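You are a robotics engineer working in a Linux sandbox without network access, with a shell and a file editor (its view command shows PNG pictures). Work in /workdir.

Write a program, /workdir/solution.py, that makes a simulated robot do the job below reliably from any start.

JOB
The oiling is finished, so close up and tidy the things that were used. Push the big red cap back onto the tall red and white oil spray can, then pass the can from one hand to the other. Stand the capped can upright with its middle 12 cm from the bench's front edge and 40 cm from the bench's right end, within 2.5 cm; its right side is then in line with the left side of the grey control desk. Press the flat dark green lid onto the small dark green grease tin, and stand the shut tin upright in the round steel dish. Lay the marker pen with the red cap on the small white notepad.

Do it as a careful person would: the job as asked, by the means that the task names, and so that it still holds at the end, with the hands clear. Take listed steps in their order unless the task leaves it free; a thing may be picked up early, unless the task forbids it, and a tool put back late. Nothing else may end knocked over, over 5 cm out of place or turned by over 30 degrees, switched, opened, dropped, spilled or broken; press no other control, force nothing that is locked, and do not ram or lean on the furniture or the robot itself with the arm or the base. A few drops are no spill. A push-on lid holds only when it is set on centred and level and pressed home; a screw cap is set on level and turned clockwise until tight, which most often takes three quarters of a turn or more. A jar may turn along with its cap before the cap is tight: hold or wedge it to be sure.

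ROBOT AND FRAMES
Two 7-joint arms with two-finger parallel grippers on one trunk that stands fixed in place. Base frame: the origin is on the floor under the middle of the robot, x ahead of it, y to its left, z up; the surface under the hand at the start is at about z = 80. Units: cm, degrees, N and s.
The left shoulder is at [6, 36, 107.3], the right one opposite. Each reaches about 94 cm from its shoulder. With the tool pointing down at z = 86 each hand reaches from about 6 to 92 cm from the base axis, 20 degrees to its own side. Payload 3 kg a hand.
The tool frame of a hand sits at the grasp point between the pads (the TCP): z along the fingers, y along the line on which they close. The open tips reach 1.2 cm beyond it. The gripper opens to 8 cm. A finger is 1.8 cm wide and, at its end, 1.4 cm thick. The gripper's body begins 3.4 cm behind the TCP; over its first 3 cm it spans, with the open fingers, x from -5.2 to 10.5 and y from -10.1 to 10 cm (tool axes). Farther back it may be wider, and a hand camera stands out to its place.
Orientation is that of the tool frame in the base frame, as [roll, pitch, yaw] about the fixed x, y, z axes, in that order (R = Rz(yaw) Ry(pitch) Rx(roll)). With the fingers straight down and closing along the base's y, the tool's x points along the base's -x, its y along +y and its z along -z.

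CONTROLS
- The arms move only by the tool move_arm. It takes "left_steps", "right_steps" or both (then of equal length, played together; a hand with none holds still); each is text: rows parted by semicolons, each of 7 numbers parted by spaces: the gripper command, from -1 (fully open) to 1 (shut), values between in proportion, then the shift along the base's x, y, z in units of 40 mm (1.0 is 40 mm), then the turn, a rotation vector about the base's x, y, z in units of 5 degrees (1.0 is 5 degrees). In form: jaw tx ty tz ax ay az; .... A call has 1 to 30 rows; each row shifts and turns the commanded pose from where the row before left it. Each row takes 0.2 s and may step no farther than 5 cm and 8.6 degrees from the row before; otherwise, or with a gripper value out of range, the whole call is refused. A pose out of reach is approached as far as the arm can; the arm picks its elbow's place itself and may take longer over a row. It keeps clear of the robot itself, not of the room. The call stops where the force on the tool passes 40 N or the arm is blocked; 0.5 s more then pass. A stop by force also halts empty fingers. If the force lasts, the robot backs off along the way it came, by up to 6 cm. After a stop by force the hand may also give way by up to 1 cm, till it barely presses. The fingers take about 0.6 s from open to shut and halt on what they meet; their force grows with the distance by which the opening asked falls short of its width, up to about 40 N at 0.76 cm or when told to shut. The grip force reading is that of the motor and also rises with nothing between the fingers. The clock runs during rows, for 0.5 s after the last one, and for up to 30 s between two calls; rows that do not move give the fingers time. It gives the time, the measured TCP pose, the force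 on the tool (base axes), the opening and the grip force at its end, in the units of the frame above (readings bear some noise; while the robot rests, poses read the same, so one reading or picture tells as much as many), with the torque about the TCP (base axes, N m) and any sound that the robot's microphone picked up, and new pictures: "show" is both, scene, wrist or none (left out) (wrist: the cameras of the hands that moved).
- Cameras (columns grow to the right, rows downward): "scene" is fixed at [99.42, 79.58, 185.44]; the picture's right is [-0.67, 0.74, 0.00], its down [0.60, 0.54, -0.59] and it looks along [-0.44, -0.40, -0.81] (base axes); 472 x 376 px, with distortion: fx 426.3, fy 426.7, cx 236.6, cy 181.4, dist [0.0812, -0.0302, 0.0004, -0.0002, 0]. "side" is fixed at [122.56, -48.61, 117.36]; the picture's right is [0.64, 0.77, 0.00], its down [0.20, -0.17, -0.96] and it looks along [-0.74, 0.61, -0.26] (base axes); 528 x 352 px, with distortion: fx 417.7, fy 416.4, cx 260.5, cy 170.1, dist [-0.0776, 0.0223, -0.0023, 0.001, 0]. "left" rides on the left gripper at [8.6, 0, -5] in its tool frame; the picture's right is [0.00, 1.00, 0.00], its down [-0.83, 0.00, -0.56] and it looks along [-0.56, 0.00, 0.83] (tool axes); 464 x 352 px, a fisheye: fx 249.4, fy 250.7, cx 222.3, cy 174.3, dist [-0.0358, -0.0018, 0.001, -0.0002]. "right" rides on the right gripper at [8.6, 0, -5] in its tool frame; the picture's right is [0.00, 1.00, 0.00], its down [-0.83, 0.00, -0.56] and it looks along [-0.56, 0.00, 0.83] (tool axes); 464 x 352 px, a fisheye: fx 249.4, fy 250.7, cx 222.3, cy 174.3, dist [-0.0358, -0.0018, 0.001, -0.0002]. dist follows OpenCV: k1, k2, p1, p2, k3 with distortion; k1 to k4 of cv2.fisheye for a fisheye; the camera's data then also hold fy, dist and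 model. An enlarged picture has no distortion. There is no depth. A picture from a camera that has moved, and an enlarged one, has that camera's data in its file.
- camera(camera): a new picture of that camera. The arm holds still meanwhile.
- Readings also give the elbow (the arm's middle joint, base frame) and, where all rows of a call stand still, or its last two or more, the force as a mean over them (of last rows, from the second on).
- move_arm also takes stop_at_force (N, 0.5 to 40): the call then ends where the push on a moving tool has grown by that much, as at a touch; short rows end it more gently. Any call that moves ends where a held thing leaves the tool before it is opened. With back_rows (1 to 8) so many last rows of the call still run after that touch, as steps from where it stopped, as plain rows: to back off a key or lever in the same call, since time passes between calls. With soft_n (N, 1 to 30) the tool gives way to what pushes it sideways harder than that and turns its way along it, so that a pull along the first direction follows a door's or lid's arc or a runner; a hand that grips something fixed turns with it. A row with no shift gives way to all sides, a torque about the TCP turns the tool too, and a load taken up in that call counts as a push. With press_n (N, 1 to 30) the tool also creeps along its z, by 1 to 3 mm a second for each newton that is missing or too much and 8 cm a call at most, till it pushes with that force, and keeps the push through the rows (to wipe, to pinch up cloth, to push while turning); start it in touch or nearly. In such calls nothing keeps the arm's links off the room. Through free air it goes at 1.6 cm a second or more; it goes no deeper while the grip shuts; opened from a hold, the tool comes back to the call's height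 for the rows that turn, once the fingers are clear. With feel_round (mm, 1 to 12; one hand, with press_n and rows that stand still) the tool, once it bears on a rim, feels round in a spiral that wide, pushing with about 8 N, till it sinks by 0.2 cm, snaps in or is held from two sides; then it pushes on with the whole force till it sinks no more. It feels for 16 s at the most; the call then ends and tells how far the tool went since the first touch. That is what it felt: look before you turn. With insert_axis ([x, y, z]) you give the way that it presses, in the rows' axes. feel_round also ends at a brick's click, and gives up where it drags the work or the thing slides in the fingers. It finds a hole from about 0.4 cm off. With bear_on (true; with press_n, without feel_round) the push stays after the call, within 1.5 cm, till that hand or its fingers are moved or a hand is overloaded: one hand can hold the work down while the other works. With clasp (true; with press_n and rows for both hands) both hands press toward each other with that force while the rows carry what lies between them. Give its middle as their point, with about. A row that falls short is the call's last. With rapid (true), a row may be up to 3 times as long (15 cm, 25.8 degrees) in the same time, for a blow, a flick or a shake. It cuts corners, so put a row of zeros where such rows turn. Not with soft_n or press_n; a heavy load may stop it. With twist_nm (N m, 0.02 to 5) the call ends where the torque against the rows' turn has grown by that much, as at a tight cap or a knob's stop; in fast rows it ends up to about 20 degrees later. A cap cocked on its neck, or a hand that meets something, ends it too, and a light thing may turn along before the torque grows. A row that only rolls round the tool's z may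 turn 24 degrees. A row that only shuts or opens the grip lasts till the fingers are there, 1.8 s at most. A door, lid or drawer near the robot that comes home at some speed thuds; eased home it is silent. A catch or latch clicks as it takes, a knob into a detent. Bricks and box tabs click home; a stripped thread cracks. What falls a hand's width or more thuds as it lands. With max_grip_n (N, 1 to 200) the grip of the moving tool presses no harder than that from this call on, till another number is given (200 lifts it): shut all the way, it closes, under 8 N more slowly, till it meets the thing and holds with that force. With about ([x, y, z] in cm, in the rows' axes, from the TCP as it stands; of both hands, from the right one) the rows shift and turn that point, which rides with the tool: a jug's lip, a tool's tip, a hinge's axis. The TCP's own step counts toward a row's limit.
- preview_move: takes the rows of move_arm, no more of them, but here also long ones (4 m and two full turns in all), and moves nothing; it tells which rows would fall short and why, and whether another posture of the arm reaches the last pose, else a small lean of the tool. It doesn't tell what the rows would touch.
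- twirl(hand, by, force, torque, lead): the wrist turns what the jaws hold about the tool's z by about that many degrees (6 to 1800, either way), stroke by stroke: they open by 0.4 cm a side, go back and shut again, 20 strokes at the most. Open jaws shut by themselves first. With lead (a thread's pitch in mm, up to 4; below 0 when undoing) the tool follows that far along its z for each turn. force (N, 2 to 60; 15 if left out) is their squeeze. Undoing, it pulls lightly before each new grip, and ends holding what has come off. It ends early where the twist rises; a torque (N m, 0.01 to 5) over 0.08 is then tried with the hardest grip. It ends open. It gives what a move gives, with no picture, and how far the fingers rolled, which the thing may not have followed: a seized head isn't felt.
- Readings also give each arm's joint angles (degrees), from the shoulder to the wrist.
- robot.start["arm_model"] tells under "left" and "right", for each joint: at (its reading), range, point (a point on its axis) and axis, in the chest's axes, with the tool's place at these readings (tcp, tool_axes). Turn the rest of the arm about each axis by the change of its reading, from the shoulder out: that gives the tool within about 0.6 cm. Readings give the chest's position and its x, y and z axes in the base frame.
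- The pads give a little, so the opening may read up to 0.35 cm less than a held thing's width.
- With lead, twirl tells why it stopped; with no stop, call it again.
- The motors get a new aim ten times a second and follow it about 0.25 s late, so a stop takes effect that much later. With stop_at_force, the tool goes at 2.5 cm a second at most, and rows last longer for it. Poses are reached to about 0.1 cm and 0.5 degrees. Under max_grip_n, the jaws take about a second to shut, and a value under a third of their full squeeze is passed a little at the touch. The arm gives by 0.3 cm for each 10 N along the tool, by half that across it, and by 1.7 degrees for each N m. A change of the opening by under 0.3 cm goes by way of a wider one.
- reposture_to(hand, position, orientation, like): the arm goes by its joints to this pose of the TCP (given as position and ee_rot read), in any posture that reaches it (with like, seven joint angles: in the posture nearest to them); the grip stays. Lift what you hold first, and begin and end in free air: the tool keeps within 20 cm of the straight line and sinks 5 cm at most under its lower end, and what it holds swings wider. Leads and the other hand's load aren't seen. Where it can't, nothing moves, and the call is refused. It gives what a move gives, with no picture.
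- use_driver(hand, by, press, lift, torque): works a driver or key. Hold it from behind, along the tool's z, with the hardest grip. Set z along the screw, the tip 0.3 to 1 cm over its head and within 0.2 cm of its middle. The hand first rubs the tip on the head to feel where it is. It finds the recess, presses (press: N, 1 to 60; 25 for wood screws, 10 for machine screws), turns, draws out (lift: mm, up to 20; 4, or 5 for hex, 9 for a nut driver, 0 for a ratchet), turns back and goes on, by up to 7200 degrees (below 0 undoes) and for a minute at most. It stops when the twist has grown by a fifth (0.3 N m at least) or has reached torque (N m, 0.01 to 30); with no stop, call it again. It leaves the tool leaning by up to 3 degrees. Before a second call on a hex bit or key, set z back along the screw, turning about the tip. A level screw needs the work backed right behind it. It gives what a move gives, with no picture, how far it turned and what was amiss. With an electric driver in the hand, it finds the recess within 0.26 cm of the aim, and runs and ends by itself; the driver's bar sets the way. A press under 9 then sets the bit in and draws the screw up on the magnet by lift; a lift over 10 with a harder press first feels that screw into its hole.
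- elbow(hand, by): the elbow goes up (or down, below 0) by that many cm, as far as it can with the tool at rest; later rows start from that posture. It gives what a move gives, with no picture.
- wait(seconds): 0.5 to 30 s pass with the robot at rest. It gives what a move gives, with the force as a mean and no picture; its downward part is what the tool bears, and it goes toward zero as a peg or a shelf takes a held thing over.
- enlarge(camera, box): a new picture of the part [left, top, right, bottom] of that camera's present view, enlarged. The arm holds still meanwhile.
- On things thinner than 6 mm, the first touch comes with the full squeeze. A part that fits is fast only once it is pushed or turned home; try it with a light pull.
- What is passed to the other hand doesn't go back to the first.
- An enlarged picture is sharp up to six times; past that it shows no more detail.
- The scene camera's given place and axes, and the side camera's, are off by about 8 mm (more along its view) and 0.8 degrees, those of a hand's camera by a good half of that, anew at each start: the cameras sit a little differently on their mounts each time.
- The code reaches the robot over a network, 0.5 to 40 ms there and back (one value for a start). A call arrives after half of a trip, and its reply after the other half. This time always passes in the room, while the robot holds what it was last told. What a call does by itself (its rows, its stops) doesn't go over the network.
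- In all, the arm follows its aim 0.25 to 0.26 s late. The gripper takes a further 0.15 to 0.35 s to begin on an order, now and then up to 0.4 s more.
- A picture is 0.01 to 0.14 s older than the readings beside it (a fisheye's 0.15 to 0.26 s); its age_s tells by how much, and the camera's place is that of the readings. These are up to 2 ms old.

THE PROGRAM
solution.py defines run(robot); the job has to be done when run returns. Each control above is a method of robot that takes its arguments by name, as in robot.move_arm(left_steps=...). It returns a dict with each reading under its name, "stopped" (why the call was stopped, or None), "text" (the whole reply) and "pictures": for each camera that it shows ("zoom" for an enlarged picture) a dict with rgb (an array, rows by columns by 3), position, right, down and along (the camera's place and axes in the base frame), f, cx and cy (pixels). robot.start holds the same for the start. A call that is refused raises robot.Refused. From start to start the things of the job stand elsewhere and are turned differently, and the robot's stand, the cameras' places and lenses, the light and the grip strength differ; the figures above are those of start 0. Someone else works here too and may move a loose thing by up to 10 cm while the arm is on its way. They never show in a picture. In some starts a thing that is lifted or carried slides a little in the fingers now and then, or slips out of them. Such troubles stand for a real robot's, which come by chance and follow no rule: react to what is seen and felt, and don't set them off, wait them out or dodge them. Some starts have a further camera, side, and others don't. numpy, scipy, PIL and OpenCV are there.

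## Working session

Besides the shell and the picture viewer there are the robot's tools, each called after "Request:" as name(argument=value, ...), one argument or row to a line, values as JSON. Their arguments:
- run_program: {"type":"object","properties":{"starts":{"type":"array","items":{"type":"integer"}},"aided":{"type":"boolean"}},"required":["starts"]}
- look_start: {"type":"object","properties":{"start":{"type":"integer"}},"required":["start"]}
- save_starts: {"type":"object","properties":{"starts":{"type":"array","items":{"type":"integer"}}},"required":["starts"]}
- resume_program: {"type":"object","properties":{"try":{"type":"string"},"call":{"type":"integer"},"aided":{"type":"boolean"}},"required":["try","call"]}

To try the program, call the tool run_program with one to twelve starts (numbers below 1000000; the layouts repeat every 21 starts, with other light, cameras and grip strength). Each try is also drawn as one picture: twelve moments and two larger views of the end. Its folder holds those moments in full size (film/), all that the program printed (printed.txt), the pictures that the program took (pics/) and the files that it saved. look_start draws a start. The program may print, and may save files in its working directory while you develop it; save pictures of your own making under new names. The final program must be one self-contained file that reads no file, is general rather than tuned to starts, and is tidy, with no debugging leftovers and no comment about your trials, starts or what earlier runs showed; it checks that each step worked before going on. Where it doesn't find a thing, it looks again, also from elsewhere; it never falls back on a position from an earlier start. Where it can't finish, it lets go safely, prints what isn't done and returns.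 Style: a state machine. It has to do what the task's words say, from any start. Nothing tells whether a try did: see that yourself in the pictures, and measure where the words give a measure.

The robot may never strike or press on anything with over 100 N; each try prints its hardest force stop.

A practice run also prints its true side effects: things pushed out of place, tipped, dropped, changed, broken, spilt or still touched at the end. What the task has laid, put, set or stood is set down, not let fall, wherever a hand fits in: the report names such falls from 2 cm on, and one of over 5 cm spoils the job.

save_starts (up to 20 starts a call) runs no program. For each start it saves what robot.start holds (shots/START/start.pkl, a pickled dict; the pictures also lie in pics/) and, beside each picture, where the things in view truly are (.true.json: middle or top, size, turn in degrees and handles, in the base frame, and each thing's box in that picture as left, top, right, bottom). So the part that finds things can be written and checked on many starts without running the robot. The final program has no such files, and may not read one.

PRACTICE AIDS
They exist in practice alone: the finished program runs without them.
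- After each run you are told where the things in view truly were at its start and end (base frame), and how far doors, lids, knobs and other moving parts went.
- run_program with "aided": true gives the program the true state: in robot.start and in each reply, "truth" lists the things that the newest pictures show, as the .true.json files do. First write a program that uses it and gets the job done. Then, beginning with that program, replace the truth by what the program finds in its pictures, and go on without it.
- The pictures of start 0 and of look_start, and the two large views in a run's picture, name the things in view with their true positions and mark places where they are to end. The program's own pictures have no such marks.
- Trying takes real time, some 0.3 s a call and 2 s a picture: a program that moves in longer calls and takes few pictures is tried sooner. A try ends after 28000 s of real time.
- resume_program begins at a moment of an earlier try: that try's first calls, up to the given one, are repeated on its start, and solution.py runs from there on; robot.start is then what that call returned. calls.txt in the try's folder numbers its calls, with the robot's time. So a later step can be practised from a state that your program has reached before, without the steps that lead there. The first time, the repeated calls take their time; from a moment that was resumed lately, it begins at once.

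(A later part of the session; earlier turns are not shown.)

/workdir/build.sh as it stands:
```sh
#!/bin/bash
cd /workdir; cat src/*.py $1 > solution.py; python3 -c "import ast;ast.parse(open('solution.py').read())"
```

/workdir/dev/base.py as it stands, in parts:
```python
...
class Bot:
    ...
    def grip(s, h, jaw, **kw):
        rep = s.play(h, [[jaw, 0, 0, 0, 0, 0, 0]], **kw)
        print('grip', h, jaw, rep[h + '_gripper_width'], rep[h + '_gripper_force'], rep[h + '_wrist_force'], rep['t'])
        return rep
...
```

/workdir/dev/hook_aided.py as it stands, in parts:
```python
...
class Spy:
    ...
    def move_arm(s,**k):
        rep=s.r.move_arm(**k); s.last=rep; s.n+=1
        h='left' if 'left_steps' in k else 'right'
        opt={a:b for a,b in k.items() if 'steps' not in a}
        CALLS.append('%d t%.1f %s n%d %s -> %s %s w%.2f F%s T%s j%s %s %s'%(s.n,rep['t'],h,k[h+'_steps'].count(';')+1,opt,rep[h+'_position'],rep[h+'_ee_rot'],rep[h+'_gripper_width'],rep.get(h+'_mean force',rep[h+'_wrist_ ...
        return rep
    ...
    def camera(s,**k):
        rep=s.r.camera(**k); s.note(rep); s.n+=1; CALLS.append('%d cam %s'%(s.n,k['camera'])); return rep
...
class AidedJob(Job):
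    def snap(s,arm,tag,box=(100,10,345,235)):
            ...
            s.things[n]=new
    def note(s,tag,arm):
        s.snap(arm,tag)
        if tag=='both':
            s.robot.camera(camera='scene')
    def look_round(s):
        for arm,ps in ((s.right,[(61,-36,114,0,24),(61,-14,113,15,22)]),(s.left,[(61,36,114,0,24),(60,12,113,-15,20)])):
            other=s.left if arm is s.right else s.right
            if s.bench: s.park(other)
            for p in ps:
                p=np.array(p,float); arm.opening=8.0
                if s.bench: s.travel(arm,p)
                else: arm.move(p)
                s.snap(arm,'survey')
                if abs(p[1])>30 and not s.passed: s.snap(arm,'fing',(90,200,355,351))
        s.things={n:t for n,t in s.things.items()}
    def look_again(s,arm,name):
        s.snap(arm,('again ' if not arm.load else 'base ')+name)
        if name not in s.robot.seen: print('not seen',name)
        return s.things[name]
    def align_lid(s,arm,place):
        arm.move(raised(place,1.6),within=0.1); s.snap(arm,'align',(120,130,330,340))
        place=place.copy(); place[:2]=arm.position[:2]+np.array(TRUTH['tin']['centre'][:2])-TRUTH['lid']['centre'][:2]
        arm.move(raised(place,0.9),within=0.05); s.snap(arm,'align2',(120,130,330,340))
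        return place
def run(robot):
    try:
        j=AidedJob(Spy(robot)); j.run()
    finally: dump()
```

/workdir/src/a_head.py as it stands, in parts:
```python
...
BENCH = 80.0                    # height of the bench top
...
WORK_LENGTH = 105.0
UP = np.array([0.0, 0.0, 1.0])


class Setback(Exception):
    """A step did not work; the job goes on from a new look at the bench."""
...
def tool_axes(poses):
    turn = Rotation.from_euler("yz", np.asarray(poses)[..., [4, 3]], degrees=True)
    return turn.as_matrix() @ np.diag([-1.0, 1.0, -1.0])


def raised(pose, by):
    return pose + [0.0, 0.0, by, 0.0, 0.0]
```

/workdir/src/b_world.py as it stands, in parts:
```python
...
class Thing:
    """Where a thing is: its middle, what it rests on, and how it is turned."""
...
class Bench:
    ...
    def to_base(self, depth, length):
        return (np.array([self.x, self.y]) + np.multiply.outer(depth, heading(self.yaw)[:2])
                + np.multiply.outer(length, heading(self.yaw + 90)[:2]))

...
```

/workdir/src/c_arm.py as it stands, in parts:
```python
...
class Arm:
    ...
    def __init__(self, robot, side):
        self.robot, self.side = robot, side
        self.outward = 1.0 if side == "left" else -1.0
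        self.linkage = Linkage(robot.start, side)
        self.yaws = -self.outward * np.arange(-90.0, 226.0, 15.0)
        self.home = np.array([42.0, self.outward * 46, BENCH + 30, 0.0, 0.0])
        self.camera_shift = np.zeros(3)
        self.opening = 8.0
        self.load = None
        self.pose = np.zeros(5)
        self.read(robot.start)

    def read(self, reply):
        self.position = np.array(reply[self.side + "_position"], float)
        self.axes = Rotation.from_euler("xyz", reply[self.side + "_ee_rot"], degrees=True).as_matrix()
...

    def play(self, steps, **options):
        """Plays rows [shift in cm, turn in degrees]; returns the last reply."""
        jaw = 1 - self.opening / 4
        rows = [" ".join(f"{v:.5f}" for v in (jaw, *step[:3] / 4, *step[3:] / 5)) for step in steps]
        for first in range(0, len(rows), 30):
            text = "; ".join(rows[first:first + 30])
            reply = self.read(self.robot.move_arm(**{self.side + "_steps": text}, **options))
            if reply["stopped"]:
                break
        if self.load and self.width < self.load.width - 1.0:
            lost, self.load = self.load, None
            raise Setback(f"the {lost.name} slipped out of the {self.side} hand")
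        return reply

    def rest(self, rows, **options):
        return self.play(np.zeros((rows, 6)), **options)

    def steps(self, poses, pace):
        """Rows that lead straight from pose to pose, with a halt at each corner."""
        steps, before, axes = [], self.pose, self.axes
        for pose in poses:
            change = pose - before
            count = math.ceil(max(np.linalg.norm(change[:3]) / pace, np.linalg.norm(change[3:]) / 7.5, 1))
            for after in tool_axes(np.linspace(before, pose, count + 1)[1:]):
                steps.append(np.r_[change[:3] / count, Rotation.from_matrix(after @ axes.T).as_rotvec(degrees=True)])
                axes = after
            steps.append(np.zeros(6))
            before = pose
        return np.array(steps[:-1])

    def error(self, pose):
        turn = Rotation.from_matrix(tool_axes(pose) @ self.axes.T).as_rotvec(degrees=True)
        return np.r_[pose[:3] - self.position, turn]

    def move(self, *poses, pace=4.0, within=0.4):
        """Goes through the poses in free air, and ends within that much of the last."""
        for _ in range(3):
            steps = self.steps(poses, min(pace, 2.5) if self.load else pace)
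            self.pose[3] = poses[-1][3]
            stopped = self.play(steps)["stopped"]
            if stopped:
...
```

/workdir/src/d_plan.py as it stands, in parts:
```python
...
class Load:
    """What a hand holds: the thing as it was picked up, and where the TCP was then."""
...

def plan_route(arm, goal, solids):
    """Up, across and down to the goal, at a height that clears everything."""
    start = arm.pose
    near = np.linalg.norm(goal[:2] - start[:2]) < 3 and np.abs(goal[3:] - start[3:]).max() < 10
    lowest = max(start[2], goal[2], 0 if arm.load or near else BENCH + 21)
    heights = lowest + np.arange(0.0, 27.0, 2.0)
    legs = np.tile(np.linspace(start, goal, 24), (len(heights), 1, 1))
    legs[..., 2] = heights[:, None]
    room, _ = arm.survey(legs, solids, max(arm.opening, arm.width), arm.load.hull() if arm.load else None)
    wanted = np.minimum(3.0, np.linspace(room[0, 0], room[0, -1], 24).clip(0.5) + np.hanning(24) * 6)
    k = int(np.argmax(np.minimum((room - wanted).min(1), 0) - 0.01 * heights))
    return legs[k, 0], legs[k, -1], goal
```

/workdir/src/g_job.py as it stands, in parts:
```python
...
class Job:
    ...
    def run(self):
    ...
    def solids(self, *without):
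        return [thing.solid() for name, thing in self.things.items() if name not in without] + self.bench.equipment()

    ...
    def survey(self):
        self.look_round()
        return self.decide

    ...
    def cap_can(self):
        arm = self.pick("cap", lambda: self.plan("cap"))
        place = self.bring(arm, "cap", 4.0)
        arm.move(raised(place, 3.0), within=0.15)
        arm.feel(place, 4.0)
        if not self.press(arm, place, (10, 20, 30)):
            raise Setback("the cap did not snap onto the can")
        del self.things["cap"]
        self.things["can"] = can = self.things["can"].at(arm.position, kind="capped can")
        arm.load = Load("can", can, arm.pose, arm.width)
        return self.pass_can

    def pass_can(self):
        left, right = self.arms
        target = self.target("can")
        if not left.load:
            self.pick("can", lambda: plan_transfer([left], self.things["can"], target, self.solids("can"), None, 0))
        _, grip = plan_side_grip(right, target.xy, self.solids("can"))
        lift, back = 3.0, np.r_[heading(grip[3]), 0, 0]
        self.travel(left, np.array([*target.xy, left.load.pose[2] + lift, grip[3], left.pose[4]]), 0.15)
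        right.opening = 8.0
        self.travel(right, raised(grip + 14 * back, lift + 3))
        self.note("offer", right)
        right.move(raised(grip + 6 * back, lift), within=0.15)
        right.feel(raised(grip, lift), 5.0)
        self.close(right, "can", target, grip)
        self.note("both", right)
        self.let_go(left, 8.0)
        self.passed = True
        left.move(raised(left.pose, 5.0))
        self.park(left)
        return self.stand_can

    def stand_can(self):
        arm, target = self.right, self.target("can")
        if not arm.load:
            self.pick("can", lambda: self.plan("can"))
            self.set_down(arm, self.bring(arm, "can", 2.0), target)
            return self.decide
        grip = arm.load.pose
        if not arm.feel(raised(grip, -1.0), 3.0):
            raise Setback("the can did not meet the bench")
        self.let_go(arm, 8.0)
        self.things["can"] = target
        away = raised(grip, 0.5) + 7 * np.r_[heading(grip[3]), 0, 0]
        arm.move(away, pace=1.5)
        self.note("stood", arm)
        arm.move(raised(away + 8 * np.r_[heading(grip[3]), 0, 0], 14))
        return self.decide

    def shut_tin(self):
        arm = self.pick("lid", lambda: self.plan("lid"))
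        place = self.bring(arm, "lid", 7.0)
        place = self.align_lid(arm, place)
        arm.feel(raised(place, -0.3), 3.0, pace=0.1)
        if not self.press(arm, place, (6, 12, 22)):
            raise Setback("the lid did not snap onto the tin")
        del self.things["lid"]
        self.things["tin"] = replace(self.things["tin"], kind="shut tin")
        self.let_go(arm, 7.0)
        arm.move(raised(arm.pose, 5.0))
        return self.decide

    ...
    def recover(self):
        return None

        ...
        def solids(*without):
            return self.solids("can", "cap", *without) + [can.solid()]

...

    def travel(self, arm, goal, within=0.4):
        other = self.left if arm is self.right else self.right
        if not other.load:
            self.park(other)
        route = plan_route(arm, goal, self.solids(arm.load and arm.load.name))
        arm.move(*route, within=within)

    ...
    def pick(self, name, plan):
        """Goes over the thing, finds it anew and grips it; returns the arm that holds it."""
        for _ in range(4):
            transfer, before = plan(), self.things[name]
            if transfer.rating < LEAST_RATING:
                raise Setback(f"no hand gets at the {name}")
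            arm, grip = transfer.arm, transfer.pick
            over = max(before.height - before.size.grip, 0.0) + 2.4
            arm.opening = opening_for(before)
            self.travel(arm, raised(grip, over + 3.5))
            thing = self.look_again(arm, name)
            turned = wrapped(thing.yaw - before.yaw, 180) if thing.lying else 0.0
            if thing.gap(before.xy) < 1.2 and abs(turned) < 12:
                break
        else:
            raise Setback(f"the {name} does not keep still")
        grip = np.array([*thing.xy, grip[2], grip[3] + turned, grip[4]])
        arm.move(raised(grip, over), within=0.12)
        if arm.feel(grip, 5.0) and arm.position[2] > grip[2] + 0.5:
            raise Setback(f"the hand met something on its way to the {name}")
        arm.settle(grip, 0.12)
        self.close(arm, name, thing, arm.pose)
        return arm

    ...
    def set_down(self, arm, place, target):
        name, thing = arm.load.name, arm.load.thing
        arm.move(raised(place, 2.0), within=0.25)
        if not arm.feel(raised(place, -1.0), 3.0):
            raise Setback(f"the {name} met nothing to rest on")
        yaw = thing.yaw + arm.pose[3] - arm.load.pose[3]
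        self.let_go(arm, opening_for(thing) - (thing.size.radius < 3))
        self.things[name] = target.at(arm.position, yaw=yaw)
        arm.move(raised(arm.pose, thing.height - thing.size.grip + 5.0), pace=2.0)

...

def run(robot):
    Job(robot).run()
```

View /workdir/dev/a.png

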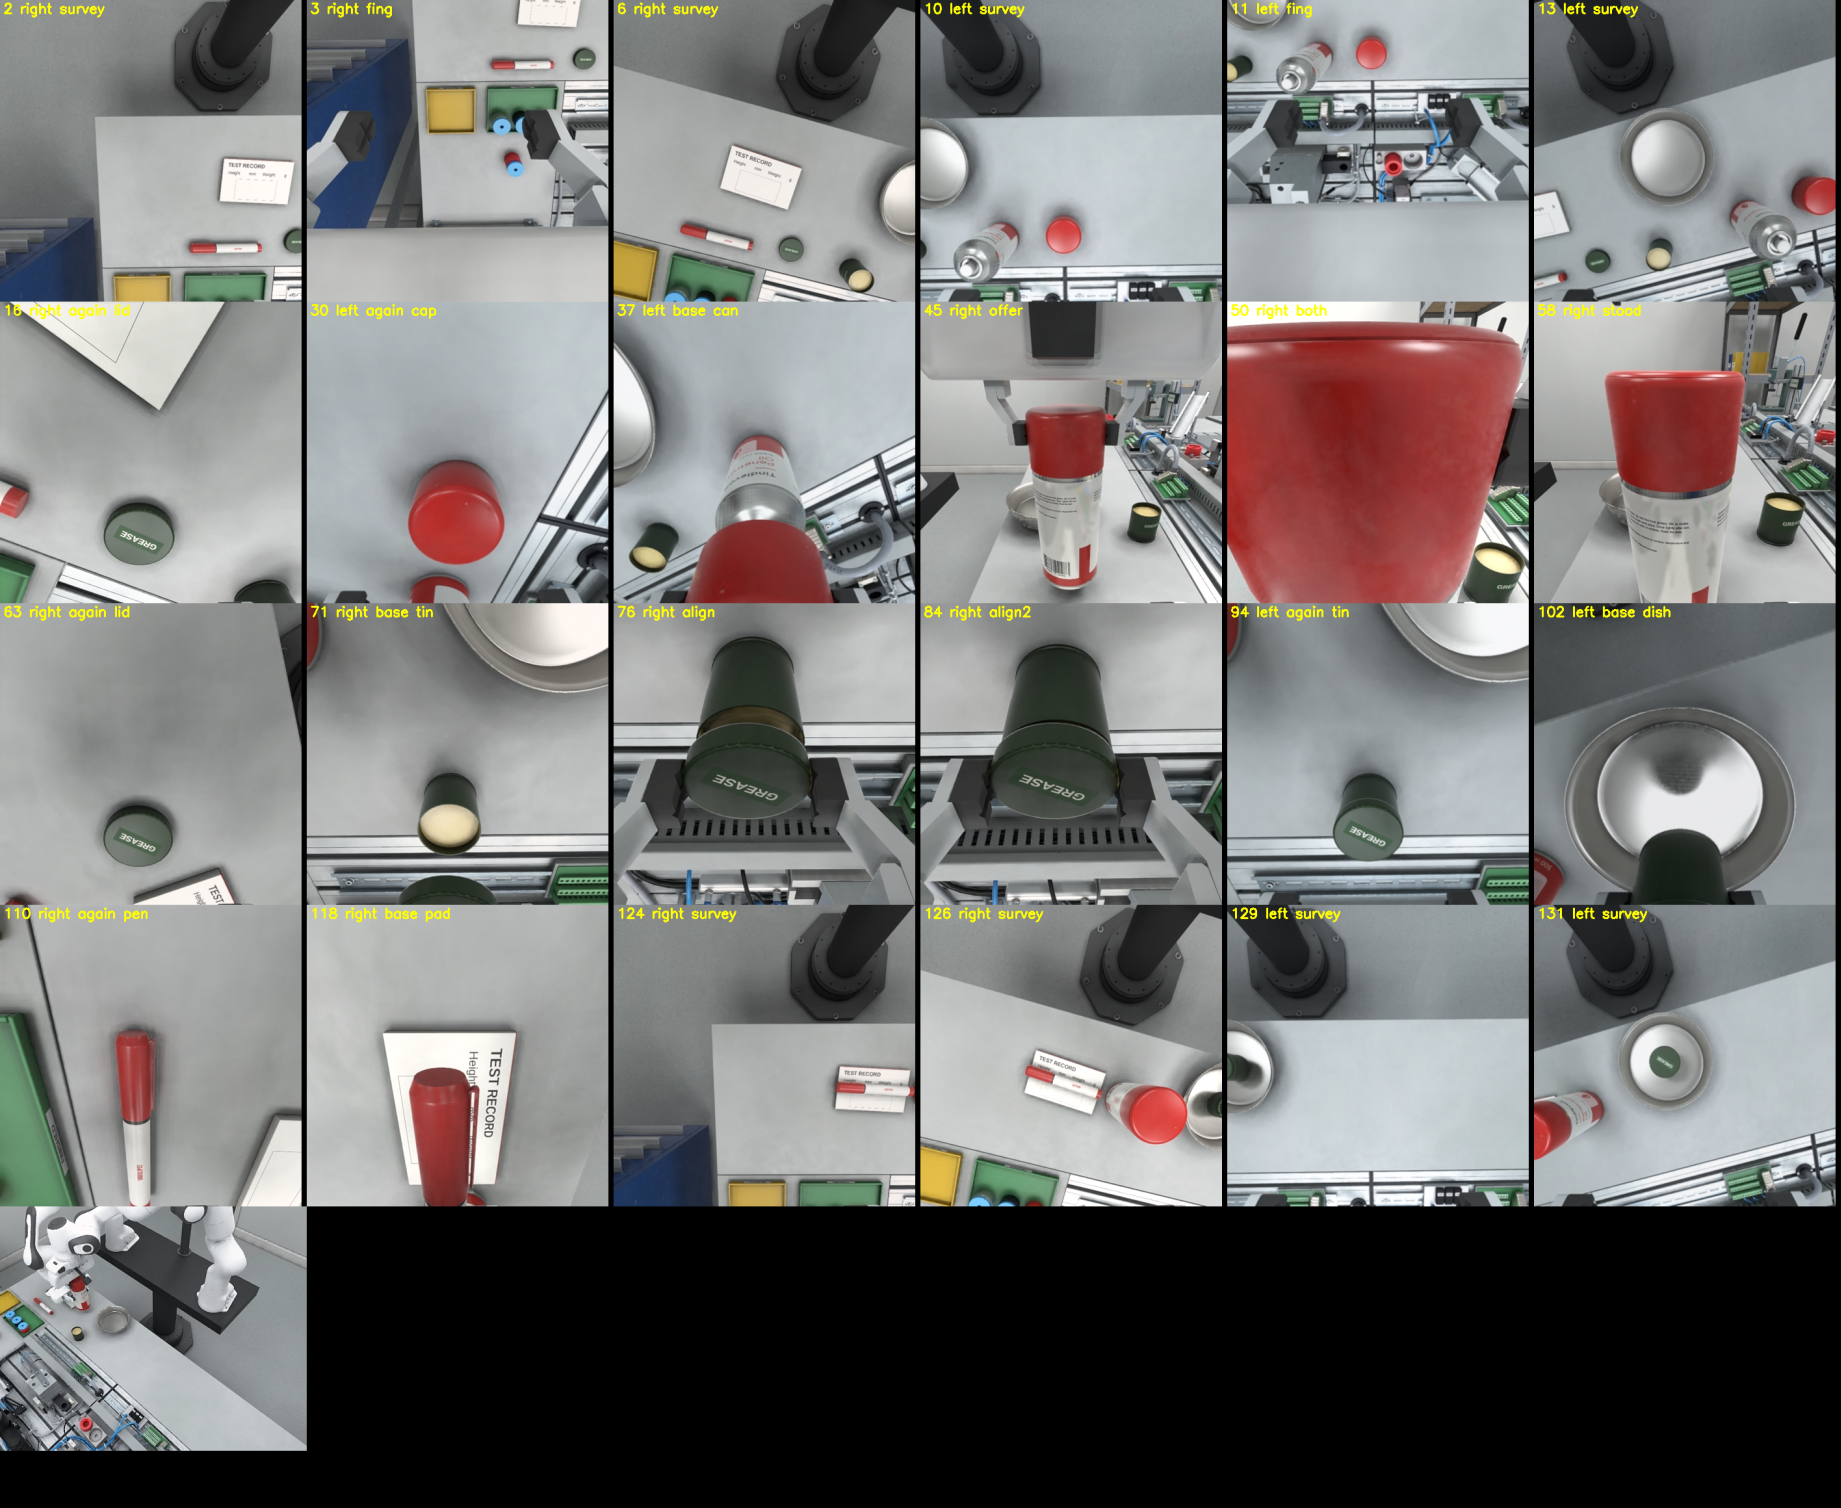

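```bash
cd /workdir; python3 - <<'E'
s=open('src/c_arm.py').read()
s=s.replace('''        self.read(robot.start)

''','''        self.read(robot.start)
        self.aim = self.position, self.axes

''',1)
old=s[s.index('    def play(self'):]
new='''    def play(self, steps, **options):
        """Plays rows [shift in cm, turn in degrees] from the last aim; returns the last reply."""
        jaw = 1 - self.opening / 4
        rows = [" ".join(f"{v:.5f}" for v in (jaw, *step[:3] / 4, *step[3:] / 5)) for step in steps]
        for first in range(0, len(rows), 30):
            text = "; ".join(rows[first:first + 30])
            reply = self.read(self.robot.move_arm(**{self.side + "_steps": text}, **options))
            if reply["stopped"]:
                break
        position, axes = self.aim
        for step in steps:
            position, axes = position + step[:3], Rotation.from_rotvec(step[3:], degrees=True).as_matrix() @ axes
        self.aim = (self.position, self.axes) if reply["stopped"] or "press_n" in options else (position, axes)
        if self.load and self.width < self.load.width - 1.0:
            lost, self.load = self.load, None
            raise Setback(f"the {lost.name} slipped out of the {self.side} hand")
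        return reply

    def rest(self, rows, **options):
        return self.play(np.zeros((rows, 6)), **options)

    def steps(self, poses, pace):
        """Rows that lead straight from pose to pose, with a halt at each corner."""
        steps, before, axes = [], np.r_[self.aim[0], self.pose[3:]], self.aim[1]
        for pose in poses:
            change = pose - before
            count = math.ceil(max(np.linalg.norm(change[:3]) / pace, np.linalg.norm(change[3:]) / 7.0, 1))
            for after in tool_axes(np.linspace(before, pose, count + 1)[1:]):
                steps.append(np.r_[change[:3] / count, Rotation.from_matrix(after @ axes.T).as_rotvec(degrees=True)])
                axes = after
            steps.append(np.zeros(6))
            before = pose
        return np.array(steps[:-1])

    def error(self, pose):
        turn = Rotation.from_matrix(tool_axes(pose) @ self.axes.T).as_rotvec(degrees=True)
        return np.r_[pose[:3] - self.position, turn]

    def move(self, *poses, pace=4.0):
        """Goes through the poses in free air."""
        for _ in range(3):
            steps = self.steps(poses, min(pace, 2.5) if self.load else pace)
            self.pose[3] = poses[-1][3]
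            stopped = self.play(steps)["stopped"]
            if stopped:
                raise Setback(f"the {self.side} arm was stopped: {stopped}")
            error, poses = self.error(poses[-1]), poses[-1:]
            if np.linalg.norm(error[:3]) < 0.4 and np.linalg.norm(error[3:]) < 1.5:
                return
            self.aim = self.position, self.axes
        if np.linalg.norm(error[:3]) > 3:
            raise Setback(f"the {self.side} arm fell short of its aim")

    def settle(self, pose, within):
        """Takes out the little by which the arm stays off its aim."""
        for _ in range(4):
            error = self.error(pose)
            if np.linalg.norm(error[:3]) < within and np.linalg.norm(error[3:]) < 0.7:
                break
            self.play([0.7 * error])

    def feel(self, shift, force, pace=0.5):
        """Shifts slowly; tells whether it met something on the way."""
        count = math.ceil(np.linalg.norm(shift) / pace)
        return bool(self.play(np.tile(np.r_[shift / count, 0, 0, 0], (count, 1)), stop_at_force=force)["stopped"])

    def set_opening(self, opening):
        self.opening = opening
        self.rest(1)


'''
s=s.replace(old,new)
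open('src/c_arm.py','w').write(s)

s=open('src/d_plan.py').read()
s=s.replace('''def plan_route(''','''def plan_look(arm, point, distance, solids, pitches=(26, 18, 10, 0, -10)):
    """A pose whose camera looks at the point from that far, as steeply as it can; None if there is none."""
    poses = np.array([[0, 0, 0, yaw, pitch] for yaw in range(-60, 61, 15) for pitch in pitches], float)
    poses[:, :3] = point - tool_axes(poses) @ (CAMERA_PLACE + distance * CAMERA_LOOK)
    room, slack = arm.survey(poses, solids)
    rating = np.where((room > 4) & (slack > 6), poses[:, 4] - 0.2 * np.abs(poses[:, 3]), -np.inf)
    return poses[rating.argmax()] if np.isfinite(rating.max()) else None


def plan_route(''')
open('src/d_plan.py','w').write(s)
s=open('src/a_head.py').read()
s=s.replace('''UP = np.array([0.0, 0.0, 1.0])
''','''UP = np.array([0.0, 0.0, 1.0])
CAMERA_PLACE = np.array([8.6, 0.0, -5.0])       # in the tool frame
CAMERA_LOOK = np.array([-0.562, 0.0, 0.827])
''')
open('src/a_head.py','w').write(s)

s=open('src/g_job.py').read()
s=s.replace('''        arm.move(raised(place, 3.0), within=0.15)
        arm.feel(place, 4.0)
''','''        arm.move(raised(place, 3.0))
        arm.feel(-3.0 * UP, 4.0)
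''')
s=s.replace("grip[3], left.pose[4]]), 0.15)","grip[3], left.pose[4]]))")
s=s.replace('''        right.move(raised(grip + 6 * back, lift), within=0.15)
        right.feel(raised(grip, lift), 5.0)
''','''        right.move(raised(grip + 6 * back, lift))
        right.feel(-6 * back[:3], 5.0)
''')
s=s.replace("arm.feel(raised(grip, -1.0), 3.0)","arm.feel((grip[2] - 1.0 - arm.position[2]) * UP, 3.0)")
s=s.replace("arm.feel(raised(place, -0.3), 3.0, pace=0.1)","arm.feel((place[2] - 0.3 - arm.position[2]) * UP, 3.0, pace=0.1)")
s=s.replace("def travel(self, arm, goal, within=0.4):","def travel(self, arm, goal):").replace("arm.move(*route, within=within)","arm.move(*route)")
s=s.replace('''        arm.move(raised(grip, over), within=0.12)
        if arm.feel(grip, 5.0) and''','''        arm.move(raised(grip, over))
        if arm.feel(-over * UP, 5.0) and''')
s=s.replace("arm.settle(grip, 0.12)","arm.settle(grip, 0.15)")
s=s.replace('''        arm.move(raised(place, 2.0), within=0.25)
        if not arm.feel(raised(place, -1.0), 3.0):''','''        arm.move(raised(place, 2.0))
        if not arm.feel(-3.0 * UP, 3.0):''')
s=s.replace('''        arm.load = Load("can", can, arm.pose, arm.width)
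''','''        arm.load = Load("can", can, arm.pose, arm.width)
        arm.move(raised(arm.pose, 2.0))
''')
s=s.replace("        self.note(\"both\", right)\n","")
open('src/g_job.py','w').write(s)

s=open('dev/hook_aided.py').read()
old=s[s.index('    def look_round'):s.index('    def look_again')]
s=s.replace(old,'''    def look_round(s):
        first=s.bench is None
        if first:
            s.right.move(np.array([59,-38,114,0,20.])); s.snap(s.right,'bench')
        for arm,ls in ((s.right,(14,38)),(s.left,(56,82))):
            if first and arm is s.right: s.things['x']=Thing('can',70,20)
            if not first: ls=ls[1:] if arm is s.right else ls[:1]
            for l in ls:
                arm.opening=8.0
                p=plan_look(arm,np.r_[s.bench.to_base(16,l),BENCH],42,s.solids())
                s.travel(arm,p); s.snap(arm,'survey'); s.things.pop('x',None)
                if first and l in(14,82):
                    p=np.r_[s.bench.to_base(4,l+(12 if l>50 else 0)),BENCH+22,0,40]
                    s.travel(arm,p); s.snap(arm,'fing',(90,200,355,351))
''')
old=s[s.index('    def align_lid'):s.index('def run(robot)')]
s=s.replace(old,'''    def align_lid(s,arm,place):
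        arm.move(raised(place,1.8))
        for dz in (0.4,0.4,0):
            s.snap(arm,'align',(120,130,330,340))
            d=np.array(TRUTH['tin']['centre'][:2])-TRUTH['lid']['centre'][:2]
            arm.play([np.r_[0.8*d,-dz,0,0,0]])
        return place
''')
s=s.replace("        if tag=='both':\n            s.robot.camera(camera='scene')\n","")
s=s.replace('''    def note(s,tag,arm):''','''    def recover(s):
        for a in s.arms: a.rest(3)
        s.robot.camera(camera='scene')
        for a in s.arms: s.robot.camera(camera=a.side)
        print({n:(t['centre'],t['tilt']) for n,t in TRUTH.items() if n in('can','cap','tin','lid','pen')})
        return None
    def note(s,tag,arm):''')
open('dev/hook_aided.py','w').write(s)
E
./build.sh dev/hook_aided.py
```

```text
(no output)
```

Request:
run_program(
  starts=[1,2,3,4,5,6,7,8,9,10],
  aided=true,
)

```text
start 1: the program ran to its end; ended at 205 s after 100 calls; force stops 0; side effects: none; picture: runs/009_start1/film.png
truly, at the start (base frame, cm): penetrating oil can middle [76.2, 18.0, 88.1], turned -90.0 degrees; front of the bench top [68.2, 30.0, 80.0], turned -90.0 degrees; grease tin middle [74.0, -4.4, 82.5], turned 156.0 degrees; parts dish top [63.3, 11.2, 81.4], turned -98.0 degrees; marker pen middle [78.0, -26.0, 80.9], turned -90.0 degrees; pad of test records middle [61.7, -21.4, 80.4], turned 86.0 degrees; grease tin lid middle [77.0, -12.0, 80.5], turned -90.0 degrees; steel parts dish middle [63.3, 11.2, 82.1], turned -98.0 degrees; lid middle [75.0, 30.0, 82.3], turned -90.0 degrees; tray of finished cylinders middle [89.2, -25.5, 80.6], turned -90.0 degrees; end cap middle [91.5, -25.6, 82.9], turned -50.0 degrees
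truly, at the end (base frame, cm): penetrating oil can middle [66.2, -10.1, 88.1], turned -150.0 degrees; front of the bench top [68.2, 30.0, 80.0], turned -90.0 degrees; grease tin middle [63.3, 11.1, 83.9], turned -38.0 degrees; parts dish top [63.3, 11.2, 81.4], turned -98.0 degrees; marker pen middle [81.0, -31.1, 80.9], turned -85.0 degrees; pad of test records middle [61.7, -21.4, 80.4], turned 86.0 degrees; tray of finished cylinders middle [89.2, -25.5, 80.6], turned -90.0 degrees; end cap middle [91.7, -30.6, 82.9], turned -10.0 degrees; end cap middle [91.5, -25.6, 82.9], turned -50.0 degrees; finished cylinder middle [91.7, -30.6, 81.5], turned -10.0 degrees; finished cylinder middle [91.5, -25.6, 81.5], turned -50.0 degrees; end cap middle [91.7, -20.6, 82.9], turned -90.0 degrees; finished cylinder middle [91.7, -20.6, 81.5], turned -90.0 degrees; reject tray middle [89.2, -42.0, 80.6], turned -90.0 degrees; end cap middle [103.0, -27.0, 82.9], turned -90.0 degrees; lid middle [66.2, -10.1, 95.3], turned -105.0 degrees
truly, parts that move: spring feeder slide slides from 0 (shut) to 66 (open) mm: 0 at the start, 0 to 0 on the way, 0 at the end
MOVED pen [ 78. -26.] [79.6, -28.7, 80.9] at again pen call 93
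MOVED pen [ 79.6 -28.7] [81.0, -31.1, 80.9] at again pen call 95
lay_pen: no hand gets at the pen
{'can': ([66.2, -10.1, 88.1], 0), 'tin': ([63.3, 11.1, 83.9], 0), 'pen': ([81.0, -31.1, 80.9], 0), 'lid': ([63.3, 11.2, 92.3], 0), 'cap': ([66.2, -10.1, 95.3], 0)}

start 2: the program ran to its end; ended at 191 s after 102 calls; force stops 0; side effects: none; picture: runs/009_start2/film.png
truly, at the start (base frame, cm): penetrating oil can middle [74.3, 24.3, 88.1], turned -111.0 degrees; front of the bench top [63.2, 40.0, 80.0], turned -90.0 degrees; grease tin middle [73.7, 5.7, 82.5], turned -139.0 degrees; parts dish top [60.8, 14.9, 81.4], turned -178.0 degrees; marker pen middle [73.0, -16.0, 80.9], turned -90.0 degrees; pad of test records middle [64.1, -16.6, 80.4], turned -111.0 degrees; grease tin lid middle [72.0, -2.0, 80.5], turned -90.0 degrees; end cap middle [86.5, -15.6, 82.9], turned -50.0 degrees; end cap middle [86.7, -10.6, 82.9], turned -90.0 degrees; end cap middle [86.7, -20.6, 82.9], turned -10.0 degrees; tray of finished cylinders middle [84.2, -15.5, 80.6], turned -90.0 degrees; finished cylinder middle [86.5, -15.6, 81.5], turned -50.0 degrees; finished cylinder middle [86.7, -10.6, 81.5], turned -90.0 degrees; finished cylinder middle [86.7, -20.6, 81.5], turned -10.0 degrees; lid middle [70.0, 40.0, 82.3], turned -90.0 degrees; reject tray middle [84.2, -32.0, 80.6], turned -90.0 degrees
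truly, at the end (base frame, cm): penetrating oil can middle [61.2, -0.2, 88.1], turned 143.0 degrees; front of the bench top [63.2, 40.0, 80.0], turned -90.0 degrees; grease tin middle [60.8, 15.0, 83.9], turned 177.0 degrees; parts dish top [60.8, 14.9, 81.4], turned -178.0 degrees; marker pen middle [71.7, -19.4, 80.9], turned -88.0 degrees; pad of test records middle [64.1, -16.6, 80.4], turned -111.0 degrees; lid middle [61.2, -0.2, 95.3], turned 164.0 degrees; tray of finished cylinders middle [84.2, -15.5, 80.6], turned -90.0 degrees; end cap middle [86.5, -15.6, 82.9], turned -50.0 degrees; finished cylinder middle [86.5, -15.6, 81.5], turned -50.0 degrees; end cap middle [86.7, -20.6, 82.9], turned -10.0 degrees; end cap middle [86.7, -10.6, 82.9], turned -90.0 degrees; finished cylinder middle [86.7, -20.6, 81.5], turned -10.0 degrees; finished cylinder middle [86.7, -10.6, 81.5], turned -90.0 degrees; reject tray middle [84.2, -32.0, 80.6], turned -90.0 degrees; grease tin lid middle [60.8, 15.0, 86.2], turned 150.0 degrees
truly, parts that move: spring feeder slide slides from 0 (shut) to 66 (open) mm: 0 at the start, 0 to 0 on the way, 0 at the end; cap pusher slides from 0 (shut) to 83 (open) mm: 0 at the start, 0 to 0 on the way, 0 at the end
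lay_pen: the pen slipped out of the right hand
{'can': ([61.2, -0.2, 88.1], 0), 'tin': ([60.8, 15.0, 83.9], 0), 'pen': ([71.7, -19.4, 80.9], 0), 'lid': ([60.8, 15.0, 86.2], 0), 'cap': ([61.2, -0.2, 95.3], 0)}

start 3: the program ran to its end; ended at 53 s after 27 calls; force stops 0; side effects: none; picture: runs/009_start3/film.png
truly, at the start (base frame, cm): penetrating oil can middle [67.3, 18.7, 88.1], turned -61.0 degrees; front of the bench top [58.2, 30.0, 80.0], turned -90.0 degrees; grease tin middle [70.8, 0.7, 82.5], turned -21.0 degrees; parts dish top [51.0, 18.0, 81.4], turned 102.0 degrees; marker pen middle [67.4, -22.6, 80.9], turned -101.0 degrees; pad of test records middle [50.7, -24.7, 80.4], turned 28.0 degrees; grease tin lid middle [67.0, -12.0, 80.5], turned -90.0 degrees; lid middle [65.0, 30.0, 82.3], turned -90.0 degrees; steel parts dish middle [51.0, 18.0, 82.1], turned 102.0 degrees; tray of finished cylinders middle [79.2, -25.5, 80.6], turned -90.0 degrees; end cap middle [81.5, -25.6, 82.9], turned -50.0 degrees; end cap middle [81.7, -20.6, 82.9], turned -90.0 degrees; end cap middle [81.7, -30.6, 82.9], turned -10.0 degrees; finished cylinder middle [81.5, -25.6, 81.5], turned -50.0 degrees; finished cylinder middle [81.7, -20.6, 81.5], turned -90.0 degrees
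truly, at the end (base frame, cm): penetrating oil can middle [67.3, 18.7, 88.1], turned -61.0 degrees; front of the bench top [58.2, 30.0, 80.0], turned -90.0 degrees; grease tin middle [70.8, 0.7, 82.5], turned -21.0 degrees; parts dish top [51.0, 18.0, 81.4], turned 102.0 degrees; marker pen middle [67.4, -22.6, 80.9], turned -101.0 degrees; pad of test records middle [50.7, -24.7, 80.4], turned 28.0 degrees; grease tin lid middle [63.1, 10.4, 80.5], turned 64.0 degrees; steel parts dish middle [51.0, 18.0, 82.1], turned 102.0 degrees; lid middle [65.0, 30.0, 82.3], turned -90.0 degrees; spring feeder slide middle [92.0, 17.6, 82.6], slid to 0.0 (shut 0.0, open 6.6); end cap middle [81.7, -20.6, 82.9], turned -90.0 degrees; finished cylinder middle [81.7, -20.6, 81.5], turned -90.0 degrees; tray of finished cylinders middle [79.2, -25.5, 80.6], turned -90.0 degrees; end cap middle [81.5, -25.6, 82.9], turned -50.0 degrees; finished cylinder middle [81.5, -25.6, 81.5], turned -50.0 degrees; red disc part middle [91.0, 34.5, 83.9], turned -90.0 degrees
truly, parts that move: spring feeder slide slides from 0 (shut) to 66 (open) mm: 0 at the start, 0 to 0 on the way, 0 at the end
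make_room: the lid slipped out of the left hand
{'can': ([67.3, 18.7, 88.1], 0), 'tin': ([70.8, 0.7, 82.5], 0), 'pen': ([67.4, -22.6, 80.9], 0), 'lid': ([63.1, 10.4, 80.5], 0), 'cap': ([65.0, 30.0, 82.3], 0)}

start 4: the program ran to its end; ended at 225 s after 108 calls; force stops 0; side effects: none; picture: runs/009_start4/film.png
truly, at the start (base frame, cm): penetrating oil can middle [66.2, 18.0, 88.1], turned -90.0 degrees; front of the bench top [58.2, 30.0, 80.0], turned -90.0 degrees; grease tin middle [69.1, -5.2, 82.5], turned -87.0 degrees; parts dish top [51.1, 3.0, 81.4], turned -92.0 degrees; marker pen middle [68.0, -26.0, 80.9], turned -90.0 degrees; pad of test records middle [58.4, -22.6, 80.4], turned 161.0 degrees; lid middle [65.0, 30.0, 82.3], turned -90.0 degrees; steel parts dish middle [51.1, 3.0, 82.1], turned -92.0 degrees; grease tin lid middle [67.0, -12.0, 80.5], turned -90.0 degrees; spring feeder slide middle [92.0, 17.5, 82.6], slid to 0.0 (shut 0.0, open 6.6)
truly, at the end (base frame, cm): penetrating oil can middle [55.9, -10.1, 88.1], turned -150.0 degrees; front of the bench top [58.2, 30.0, 80.0], turned -90.0 degrees; grease tin middle [51.1, 3.0, 83.9], turned -117.0 degrees; parts dish top [51.1, 3.0, 81.4], turned -92.0 degrees; marker pen middle [58.1, -22.8, 81.7], turned -79.0 degrees; pad of test records middle [58.4, -22.6, 80.4], turned 161.0 degrees; lid middle [55.9, -10.1, 95.3], turned -105.0 degrees
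truly, parts that move: spring feeder slide slides from 0 (shut) to 66 (open) mm: 0 at the start, 0 to 0 on the way, 0 at the end

start 5: the program ran to its end; ended at 233 s after 108 calls; force stops 0; side effects: none; picture: runs/009_start5/film.png
truly, at the start (base frame, cm): penetrating oil can middle [72.3, 24.4, 88.1], turned 39.0 degrees; front of the bench top [63.2, 35.0, 80.0], turned -90.0 degrees; grease tin middle [75.8, 2.5, 82.5], turned -51.0 degrees; parts dish top [56.2, 11.7, 81.4], turned -10.0 degrees; marker pen middle [68.8, -20.5, 80.9], turned -96.0 degrees; pad of test records middle [56.1, -18.0, 80.4], turned -8.0 degrees; grease tin lid middle [72.0, -7.0, 80.5], turned -90.0 degrees; lid middle [70.0, 35.0, 82.3], turned -90.0 degrees; steel parts dish middle [56.2, 11.7, 82.1], turned -10.0 degrees; end cap middle [86.5, -20.6, 82.9], turned -50.0 degrees; tray of finished cylinders middle [84.2, -20.5, 80.6], turned -90.0 degrees; end cap middle [86.7, -15.7, 82.9], turned -90.0 degrees
truly, at the end (base frame, cm): penetrating oil can middle [61.0, -5.1, 88.1], turned -31.0 degrees; front of the bench top [63.2, 35.0, 80.0], turned -90.0 degrees; grease tin middle [56.3, 11.7, 83.9], turned -66.0 degrees; parts dish top [56.2, 11.7, 81.4], turned -10.0 degrees; marker pen middle [55.8, -18.4, 81.7], turned 22.0 degrees; pad of test records middle [56.2, -18.0, 80.4], turned -8.0 degrees; grease tin lid middle [56.3, 11.7, 86.2], turned -74.0 degrees
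truly, parts that move: spring feeder slide slides from 0 (shut) to 66 (open) mm: 0 at the start, 0 to 0 on the way, 0 at the end
MOVED tin [75.8  2.5] [76.1, 3.6, 82.5] at again tin call 78

start 6: the program ran to its end; ended at 184 s after 99 calls; force stops 0; side effects: none; picture: runs/009_start6/film.png
truly, at the start (base frame, cm): penetrating oil can middle [68.6, 27.3, 88.1], turned -82.0 degrees; front of the bench top [58.2, 40.0, 80.0], turned -90.0 degrees; grease tin middle [64.5, 11.9, 82.5], turned -69.0 degrees; parts dish top [52.3, 25.5, 81.4], turned 91.0 degrees; marker pen middle [68.0, -16.0, 80.9], turned -90.0 degrees; pad of test records middle [51.5, -11.5, 80.4], turned -155.0 degrees; steel parts dish middle [52.3, 25.5, 82.1], turned 91.0 degrees; lid middle [65.0, 40.0, 82.3], turned -90.0 degrees; grease tin lid middle [67.0, -2.0, 80.5], turned -90.0 degrees; end cap middle [81.5, -15.6, 82.9], turned -50.0 degrees; end cap middle [81.7, -10.7, 82.9], turned -90.0 degrees; end cap middle [81.7, -20.7, 82.9], turned -10.0 degrees; tray of finished cylinders middle [79.2, -15.5, 80.6], turned -90.0 degrees; finished cylinder middle [81.5, -15.6, 81.5], turned -50.0 degrees; finished cylinder middle [81.7, -10.7, 81.5], turned -90.0 degrees; finished cylinder middle [81.7, -20.7, 81.5], turned -10.0 degrees
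truly, at the end (base frame, cm): penetrating oil can middle [55.9, 0.0, 88.1], turned -142.0 degrees; front of the bench top [58.2, 40.0, 80.0], turned -90.0 degrees; grease tin middle [52.3, 25.6, 83.9], turned -84.0 degrees; parts dish top [52.3, 25.5, 81.4], turned 91.0 degrees; marker pen middle [64.7, -21.5, 80.9], turned -94.0 degrees; pad of test records middle [51.5, -11.5, 80.4], turned -155.0 degrees; tray of finished cylinders middle [79.2, -15.5, 80.6], turned -90.0 degrees; end cap middle [81.5, -15.6, 82.9], turned -50.0 degrees; finished cylinder middle [81.5, -15.6, 81.5], turned -50.0 degrees; end cap middle [81.7, -20.7, 82.9], turned -10.0 degrees; finished cylinder middle [81.7, -20.7, 81.5], turned -10.0 degrees; end cap middle [81.7, -10.7, 82.9], turned -90.0 degrees; finished cylinder middle [81.7, -10.7, 81.5], turned -90.0 degrees; reject tray middle [79.2, -32.0, 80.6], turned -90.0 degrees; lid middle [55.9, 0.0, 95.3], turned -135.0 degrees; end cap middle [93.0, -17.0, 82.9], turned -90.0 degrees
truly, parts that move: spring feeder slide slides from 0 (shut) to 66 (open) mm: 0 at the start, 0 to 0 on the way, 0 at the end
MOVED pen [ 68. -16.] [67.4, -17.0, 80.9] at again pen call 92
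lay_pen: the hand met something on its way to the pen
{'can': ([55.9, 0.0, 88.1], 0), 'tin': ([52.3, 25.6, 83.9], 0), 'pen': ([64.7, -21.5, 80.9], 0), 'cap': ([55.9, 0.0, 95.3], 0), 'lid': ([52.3, 25.6, 92.0], 0)}

start 7: the program ran to its end; ended at 56 s after 28 calls; force stops 0; side effects: none; picture: runs/009_start7/film.png
truly, at the start (base frame, cm): penetrating oil can middle [76.0, 20.3, 88.1], turned -167.0 degrees; front of the bench top [63.2, 35.0, 80.0], turned -90.0 degrees; grease tin middle [75.8, 3.9, 82.5], turned -118.0 degrees; parts dish top [59.1, 14.4, 81.4], turned 123.0 degrees; marker pen middle [73.5, -20.4, 80.9], turned 80.0 degrees; pad of test records middle [56.1, -20.3, 80.4], turned 30.0 degrees; lid middle [70.0, 35.0, 82.3], turned -90.0 degrees; steel parts dish middle [59.1, 14.4, 82.1], turned 123.0 degrees; grease tin lid middle [72.0, -7.0, 80.5], turned -90.0 degrees
truly, at the end (base frame, cm): penetrating oil can middle [76.0, 20.3, 88.1], turned -167.0 degrees; front of the bench top [63.2, 35.0, 80.0], turned -90.0 degrees; grease tin middle [75.8, 3.9, 82.5], turned -118.0 degrees; parts dish top [59.1, 14.4, 81.4], turned 123.0 degrees; marker pen middle [73.5, -20.4, 80.9], turned 80.0 degrees; pad of test records middle [56.1, -20.3, 80.4], turned 30.0 degrees; grease tin lid middle [72.1, -7.1, 80.5], turned -84.0 degrees; end cap middle [86.7, -15.7, 82.9], turned -90.0 degrees; finished cylinder middle [86.7, -15.7, 81.5], turned -90.0 degrees; end cap middle [86.5, -20.6, 82.9], turned -50.0 degrees; tray of finished cylinders middle [84.2, -20.5, 80.6], turned -90.0 degrees; finished cylinder middle [86.5, -20.6, 81.5], turned -50.0 degrees; end cap middle [86.7, -25.7, 82.9], turned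 -10.0 degrees; finished cylinder middle [86.7, -25.7, 81.5], turned -10.0 degrees; steel parts dish middle [59.1, 14.4, 82.1], turned 123.0 degrees; end cap middle [98.0, -22.0, 82.9], turned -90.0 degrees
make_room: the lid slipped out of the left hand
{'can': ([76.0, 20.3, 88.1], 0), 'tin': ([75.8, 3.9, 82.5], 0), 'pen': ([73.5, -20.4, 80.9], 0), 'cap': ([70.0, 35.0, 82.3], 0), 'lid': ([72.1, -7.1, 80.5], 0)}

start 8: the program ran to its end; ended at 175 s after 87 calls; force stops 0; side effects: grease tin/lid is still touched; picture: runs/009_start8/film.png
truly, at the start (base frame, cm): penetrating oil can middle [70.3, 19.4, 88.1], turned -54.0 degrees; front of the bench top [58.2, 35.0, 80.0], turned -90.0 degrees; grease tin middle [68.8, 2.7, 82.5], turned -113.0 degrees; parts dish top [52.4, 14.9, 81.4], turned 108.0 degrees; marker pen middle [64.8, -19.0, 80.9], turned 155.0 degrees; pad of test records middle [49.4, -19.8, 80.4], turned -170.0 degrees; grease tin lid middle [67.0, -7.0, 80.5], turned -90.0 degrees; lid middle [65.0, 35.0, 82.3], turned -90.0 degrees; end cap middle [81.7, -15.6, 82.9], turned -90.0 degrees; end cap middle [81.5, -20.6, 82.9], turned -50.0 degrees; tray of finished cylinders middle [79.2, -20.5, 80.6], turned -90.0 degrees; finished cylinder middle [81.7, -15.6, 81.5], turned -90.0 degrees; end cap middle [81.7, -25.6, 82.9], turned -10.0 degrees; finished cylinder middle [81.5, -20.6, 81.5], turned -50.0 degrees; steel parts dish middle [52.4, 14.9, 82.1], turned 108.0 degrees; finished cylinder middle [81.7, -25.6, 81.5], turned -10.0 degrees
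truly, at the end (base frame, cm): penetrating oil can middle [55.8, -4.7, 88.1], turned -139.0 degrees; front of the bench top [58.2, 35.0, 80.0], turned -90.0 degrees; grease tin middle [68.9, 2.7, 82.5], turned -113.0 degrees; parts dish top [52.4, 14.9, 81.4], turned 108.0 degrees; marker pen middle [64.8, -19.0, 80.9], turned 155.0 degrees; pad of test records middle [49.4, -19.8, 80.4], turned -170.0 degrees; grease tin lid middle [69.1, 2.9, 85.4], turned -150.0 degrees; lid middle [55.8, -4.7, 95.3], turned -176.0 degrees; steel parts dish middle [52.4, 14.9, 82.1], turned 108.0 degrees; end cap middle [81.7, -15.6, 82.9], turned -90.0 degrees; finished cylinder middle [81.7, -15.6, 81.5], turned -90.0 degrees; tray of finished cylinders middle [79.2, -20.5, 80.6], turned -90.0 degrees; end cap middle [81.5, -20.6, 82.9], turned -50.0 degrees; finished cylinder middle [81.5, -20.6, 81.5], turned -50.0 degrees; upper coils middle [92.0, 21.4, 92.9], slid to 0.0 (shut 0.0, open 0.8); spring feeder slide middle [92.0, 22.6, 82.6], slid to 0.0 (shut 0.0, open 6.6)
truly, parts that move: upper coils slides from 0 (shut) to 8 (open) mm: 0 at the start, 0 to 0 on the way, 0 at the end; spring feeder slide slides from 0 (shut) to 66 (open) mm: 0 at the start, 0 to 0 on the way, 0 at the end
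shut_tin: the lid did not snap onto the tin
{'can': ([55.8, -4.7, 88.1], 0), 'tin': ([68.9, 2.7, 82.5], 0), 'pen': ([64.8, -19.0, 80.9], 0), 'lid': ([69.1, 2.9, 85.4], 1), 'cap': ([55.8, -4.7, 95.3], 0)}

start 9: the program ran to its end; ended at 228 s after 118 calls; force stops 0; side effects: none; picture: runs/009_start9/film.png
truly, at the start (base frame, cm): penetrating oil can middle [74.6, 23.2, 88.1], turned -75.0 degrees; front of the bench top [63.2, 35.0, 80.0], turned -90.0 degrees; grease tin middle [75.9, 4.6, 82.5], turned -75.0 degrees; parts dish top [56.5, 19.1, 81.4], turned 89.0 degrees; marker pen middle [51.6, -17.1, 80.9], turned 105.0 degrees; pad of test records middle [64.9, -19.4, 80.4], turned 33.0 degrees; steel parts dish middle [56.5, 19.1, 82.1], turned 89.0 degrees; lid middle [70.0, 35.0, 82.3], turned -90.0 degrees; grease tin lid middle [72.0, -7.0, 80.5], turned -90.0 degrees; end cap middle [86.5, -20.6, 82.9], turned -50.0 degrees; end cap middle [86.7, -15.6, 82.9], turned -90.0 degrees; tray of finished cylinders middle [84.2, -20.5, 80.6], turned -90.0 degrees; end cap middle [86.7, -25.6, 82.9], turned -10.0 degrees
truly, at the end (base frame, cm): penetrating oil can middle [61.2, -5.0, 88.1], turned -135.0 degrees; front of the bench top [63.2, 35.0, 80.0], turned -90.0 degrees; grease tin middle [56.5, 19.3, 83.9], turned -75.0 degrees; parts dish top [56.5, 19.1, 81.4], turned 89.0 degrees; marker pen middle [65.0, -19.5, 81.7], turned 48.0 degrees; pad of test records middle [64.9, -19.4, 80.4], turned 33.0 degrees; grease tin lid middle [56.5, 19.3, 86.2], turned -149.0 degrees; steel parts dish middle [56.5, 19.1, 82.1], turned 89.0 degrees
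truly, parts that move: spring feeder slide slides from 0 (shut) to 66 (open) mm: 0 at the start, 0 to 0 on the way, 0 at the end; cap pusher slides from 0 (shut) to 83 (open) mm: 0 at the start, 0 to 0 on the way, 0 at the end

start 10: the program ran to its end; ended at 215 s after 109 calls; force stops 1, the hardest at 40 N; side effects: none; picture: runs/009_start10/film.png
truly, at the start (base frame, cm): penetrating oil can middle [69.6, 29.5, 88.1], turned 10.0 degrees; front of the bench top [63.2, 40.0, 80.0], turned -90.0 degrees; grease tin middle [71.9, 4.4, 82.5], turned -101.0 degrees; parts dish top [61.2, 17.0, 81.4], turned -90.0 degrees; marker pen middle [72.7, -13.0, 80.9], turned -59.0 degrees; pad of test records middle [58.6, -16.5, 80.4], turned 46.0 degrees; grease tin lid middle [72.0, -2.0, 80.5], turned -90.0 degrees; end cap middle [86.5, -15.6, 82.9], turned -50.0 degrees; lid middle [70.0, 40.0, 82.3], turned -90.0 degrees; end cap middle [86.7, -10.7, 82.9], turned -90.0 degrees; end cap middle [86.7, -20.7, 82.9], turned -10.0 degrees; steel parts dish middle [61.2, 17.0, 82.1], turned -90.0 degrees; tray of finished cylinders middle [84.2, -15.5, 80.6], turned -90.0 degrees; finished cylinder middle [86.5, -15.6, 81.5], turned -50.0 degrees; finished cylinder middle [86.7, -10.7, 81.5], turned -90.0 degrees; finished cylinder middle [86.7, -20.7, 81.5], turned -10.0 degrees
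truly, at the end (base frame, cm): penetrating oil can middle [61.1, 0.0, 88.1], turned -49.0 degrees; front of the bench top [63.2, 40.0, 80.0], turned -90.0 degrees; grease tin middle [61.1, 17.0, 83.9], turned -100.0 degrees; parts dish top [61.2, 17.0, 81.4], turned -90.0 degrees; marker pen middle [58.8, -16.5, 81.7], turned 46.0 degrees; pad of test records middle [58.7, -16.5, 80.4], turned 47.0 degrees; grease tin lid middle [61.1, 17.0, 86.2], turned -179.0 degrees
truly, parts that move: spring feeder slide slides from 0 (shut) to 66 (open) mm: 0 at the start, 0 to 0 on the way, 0 at the end
```

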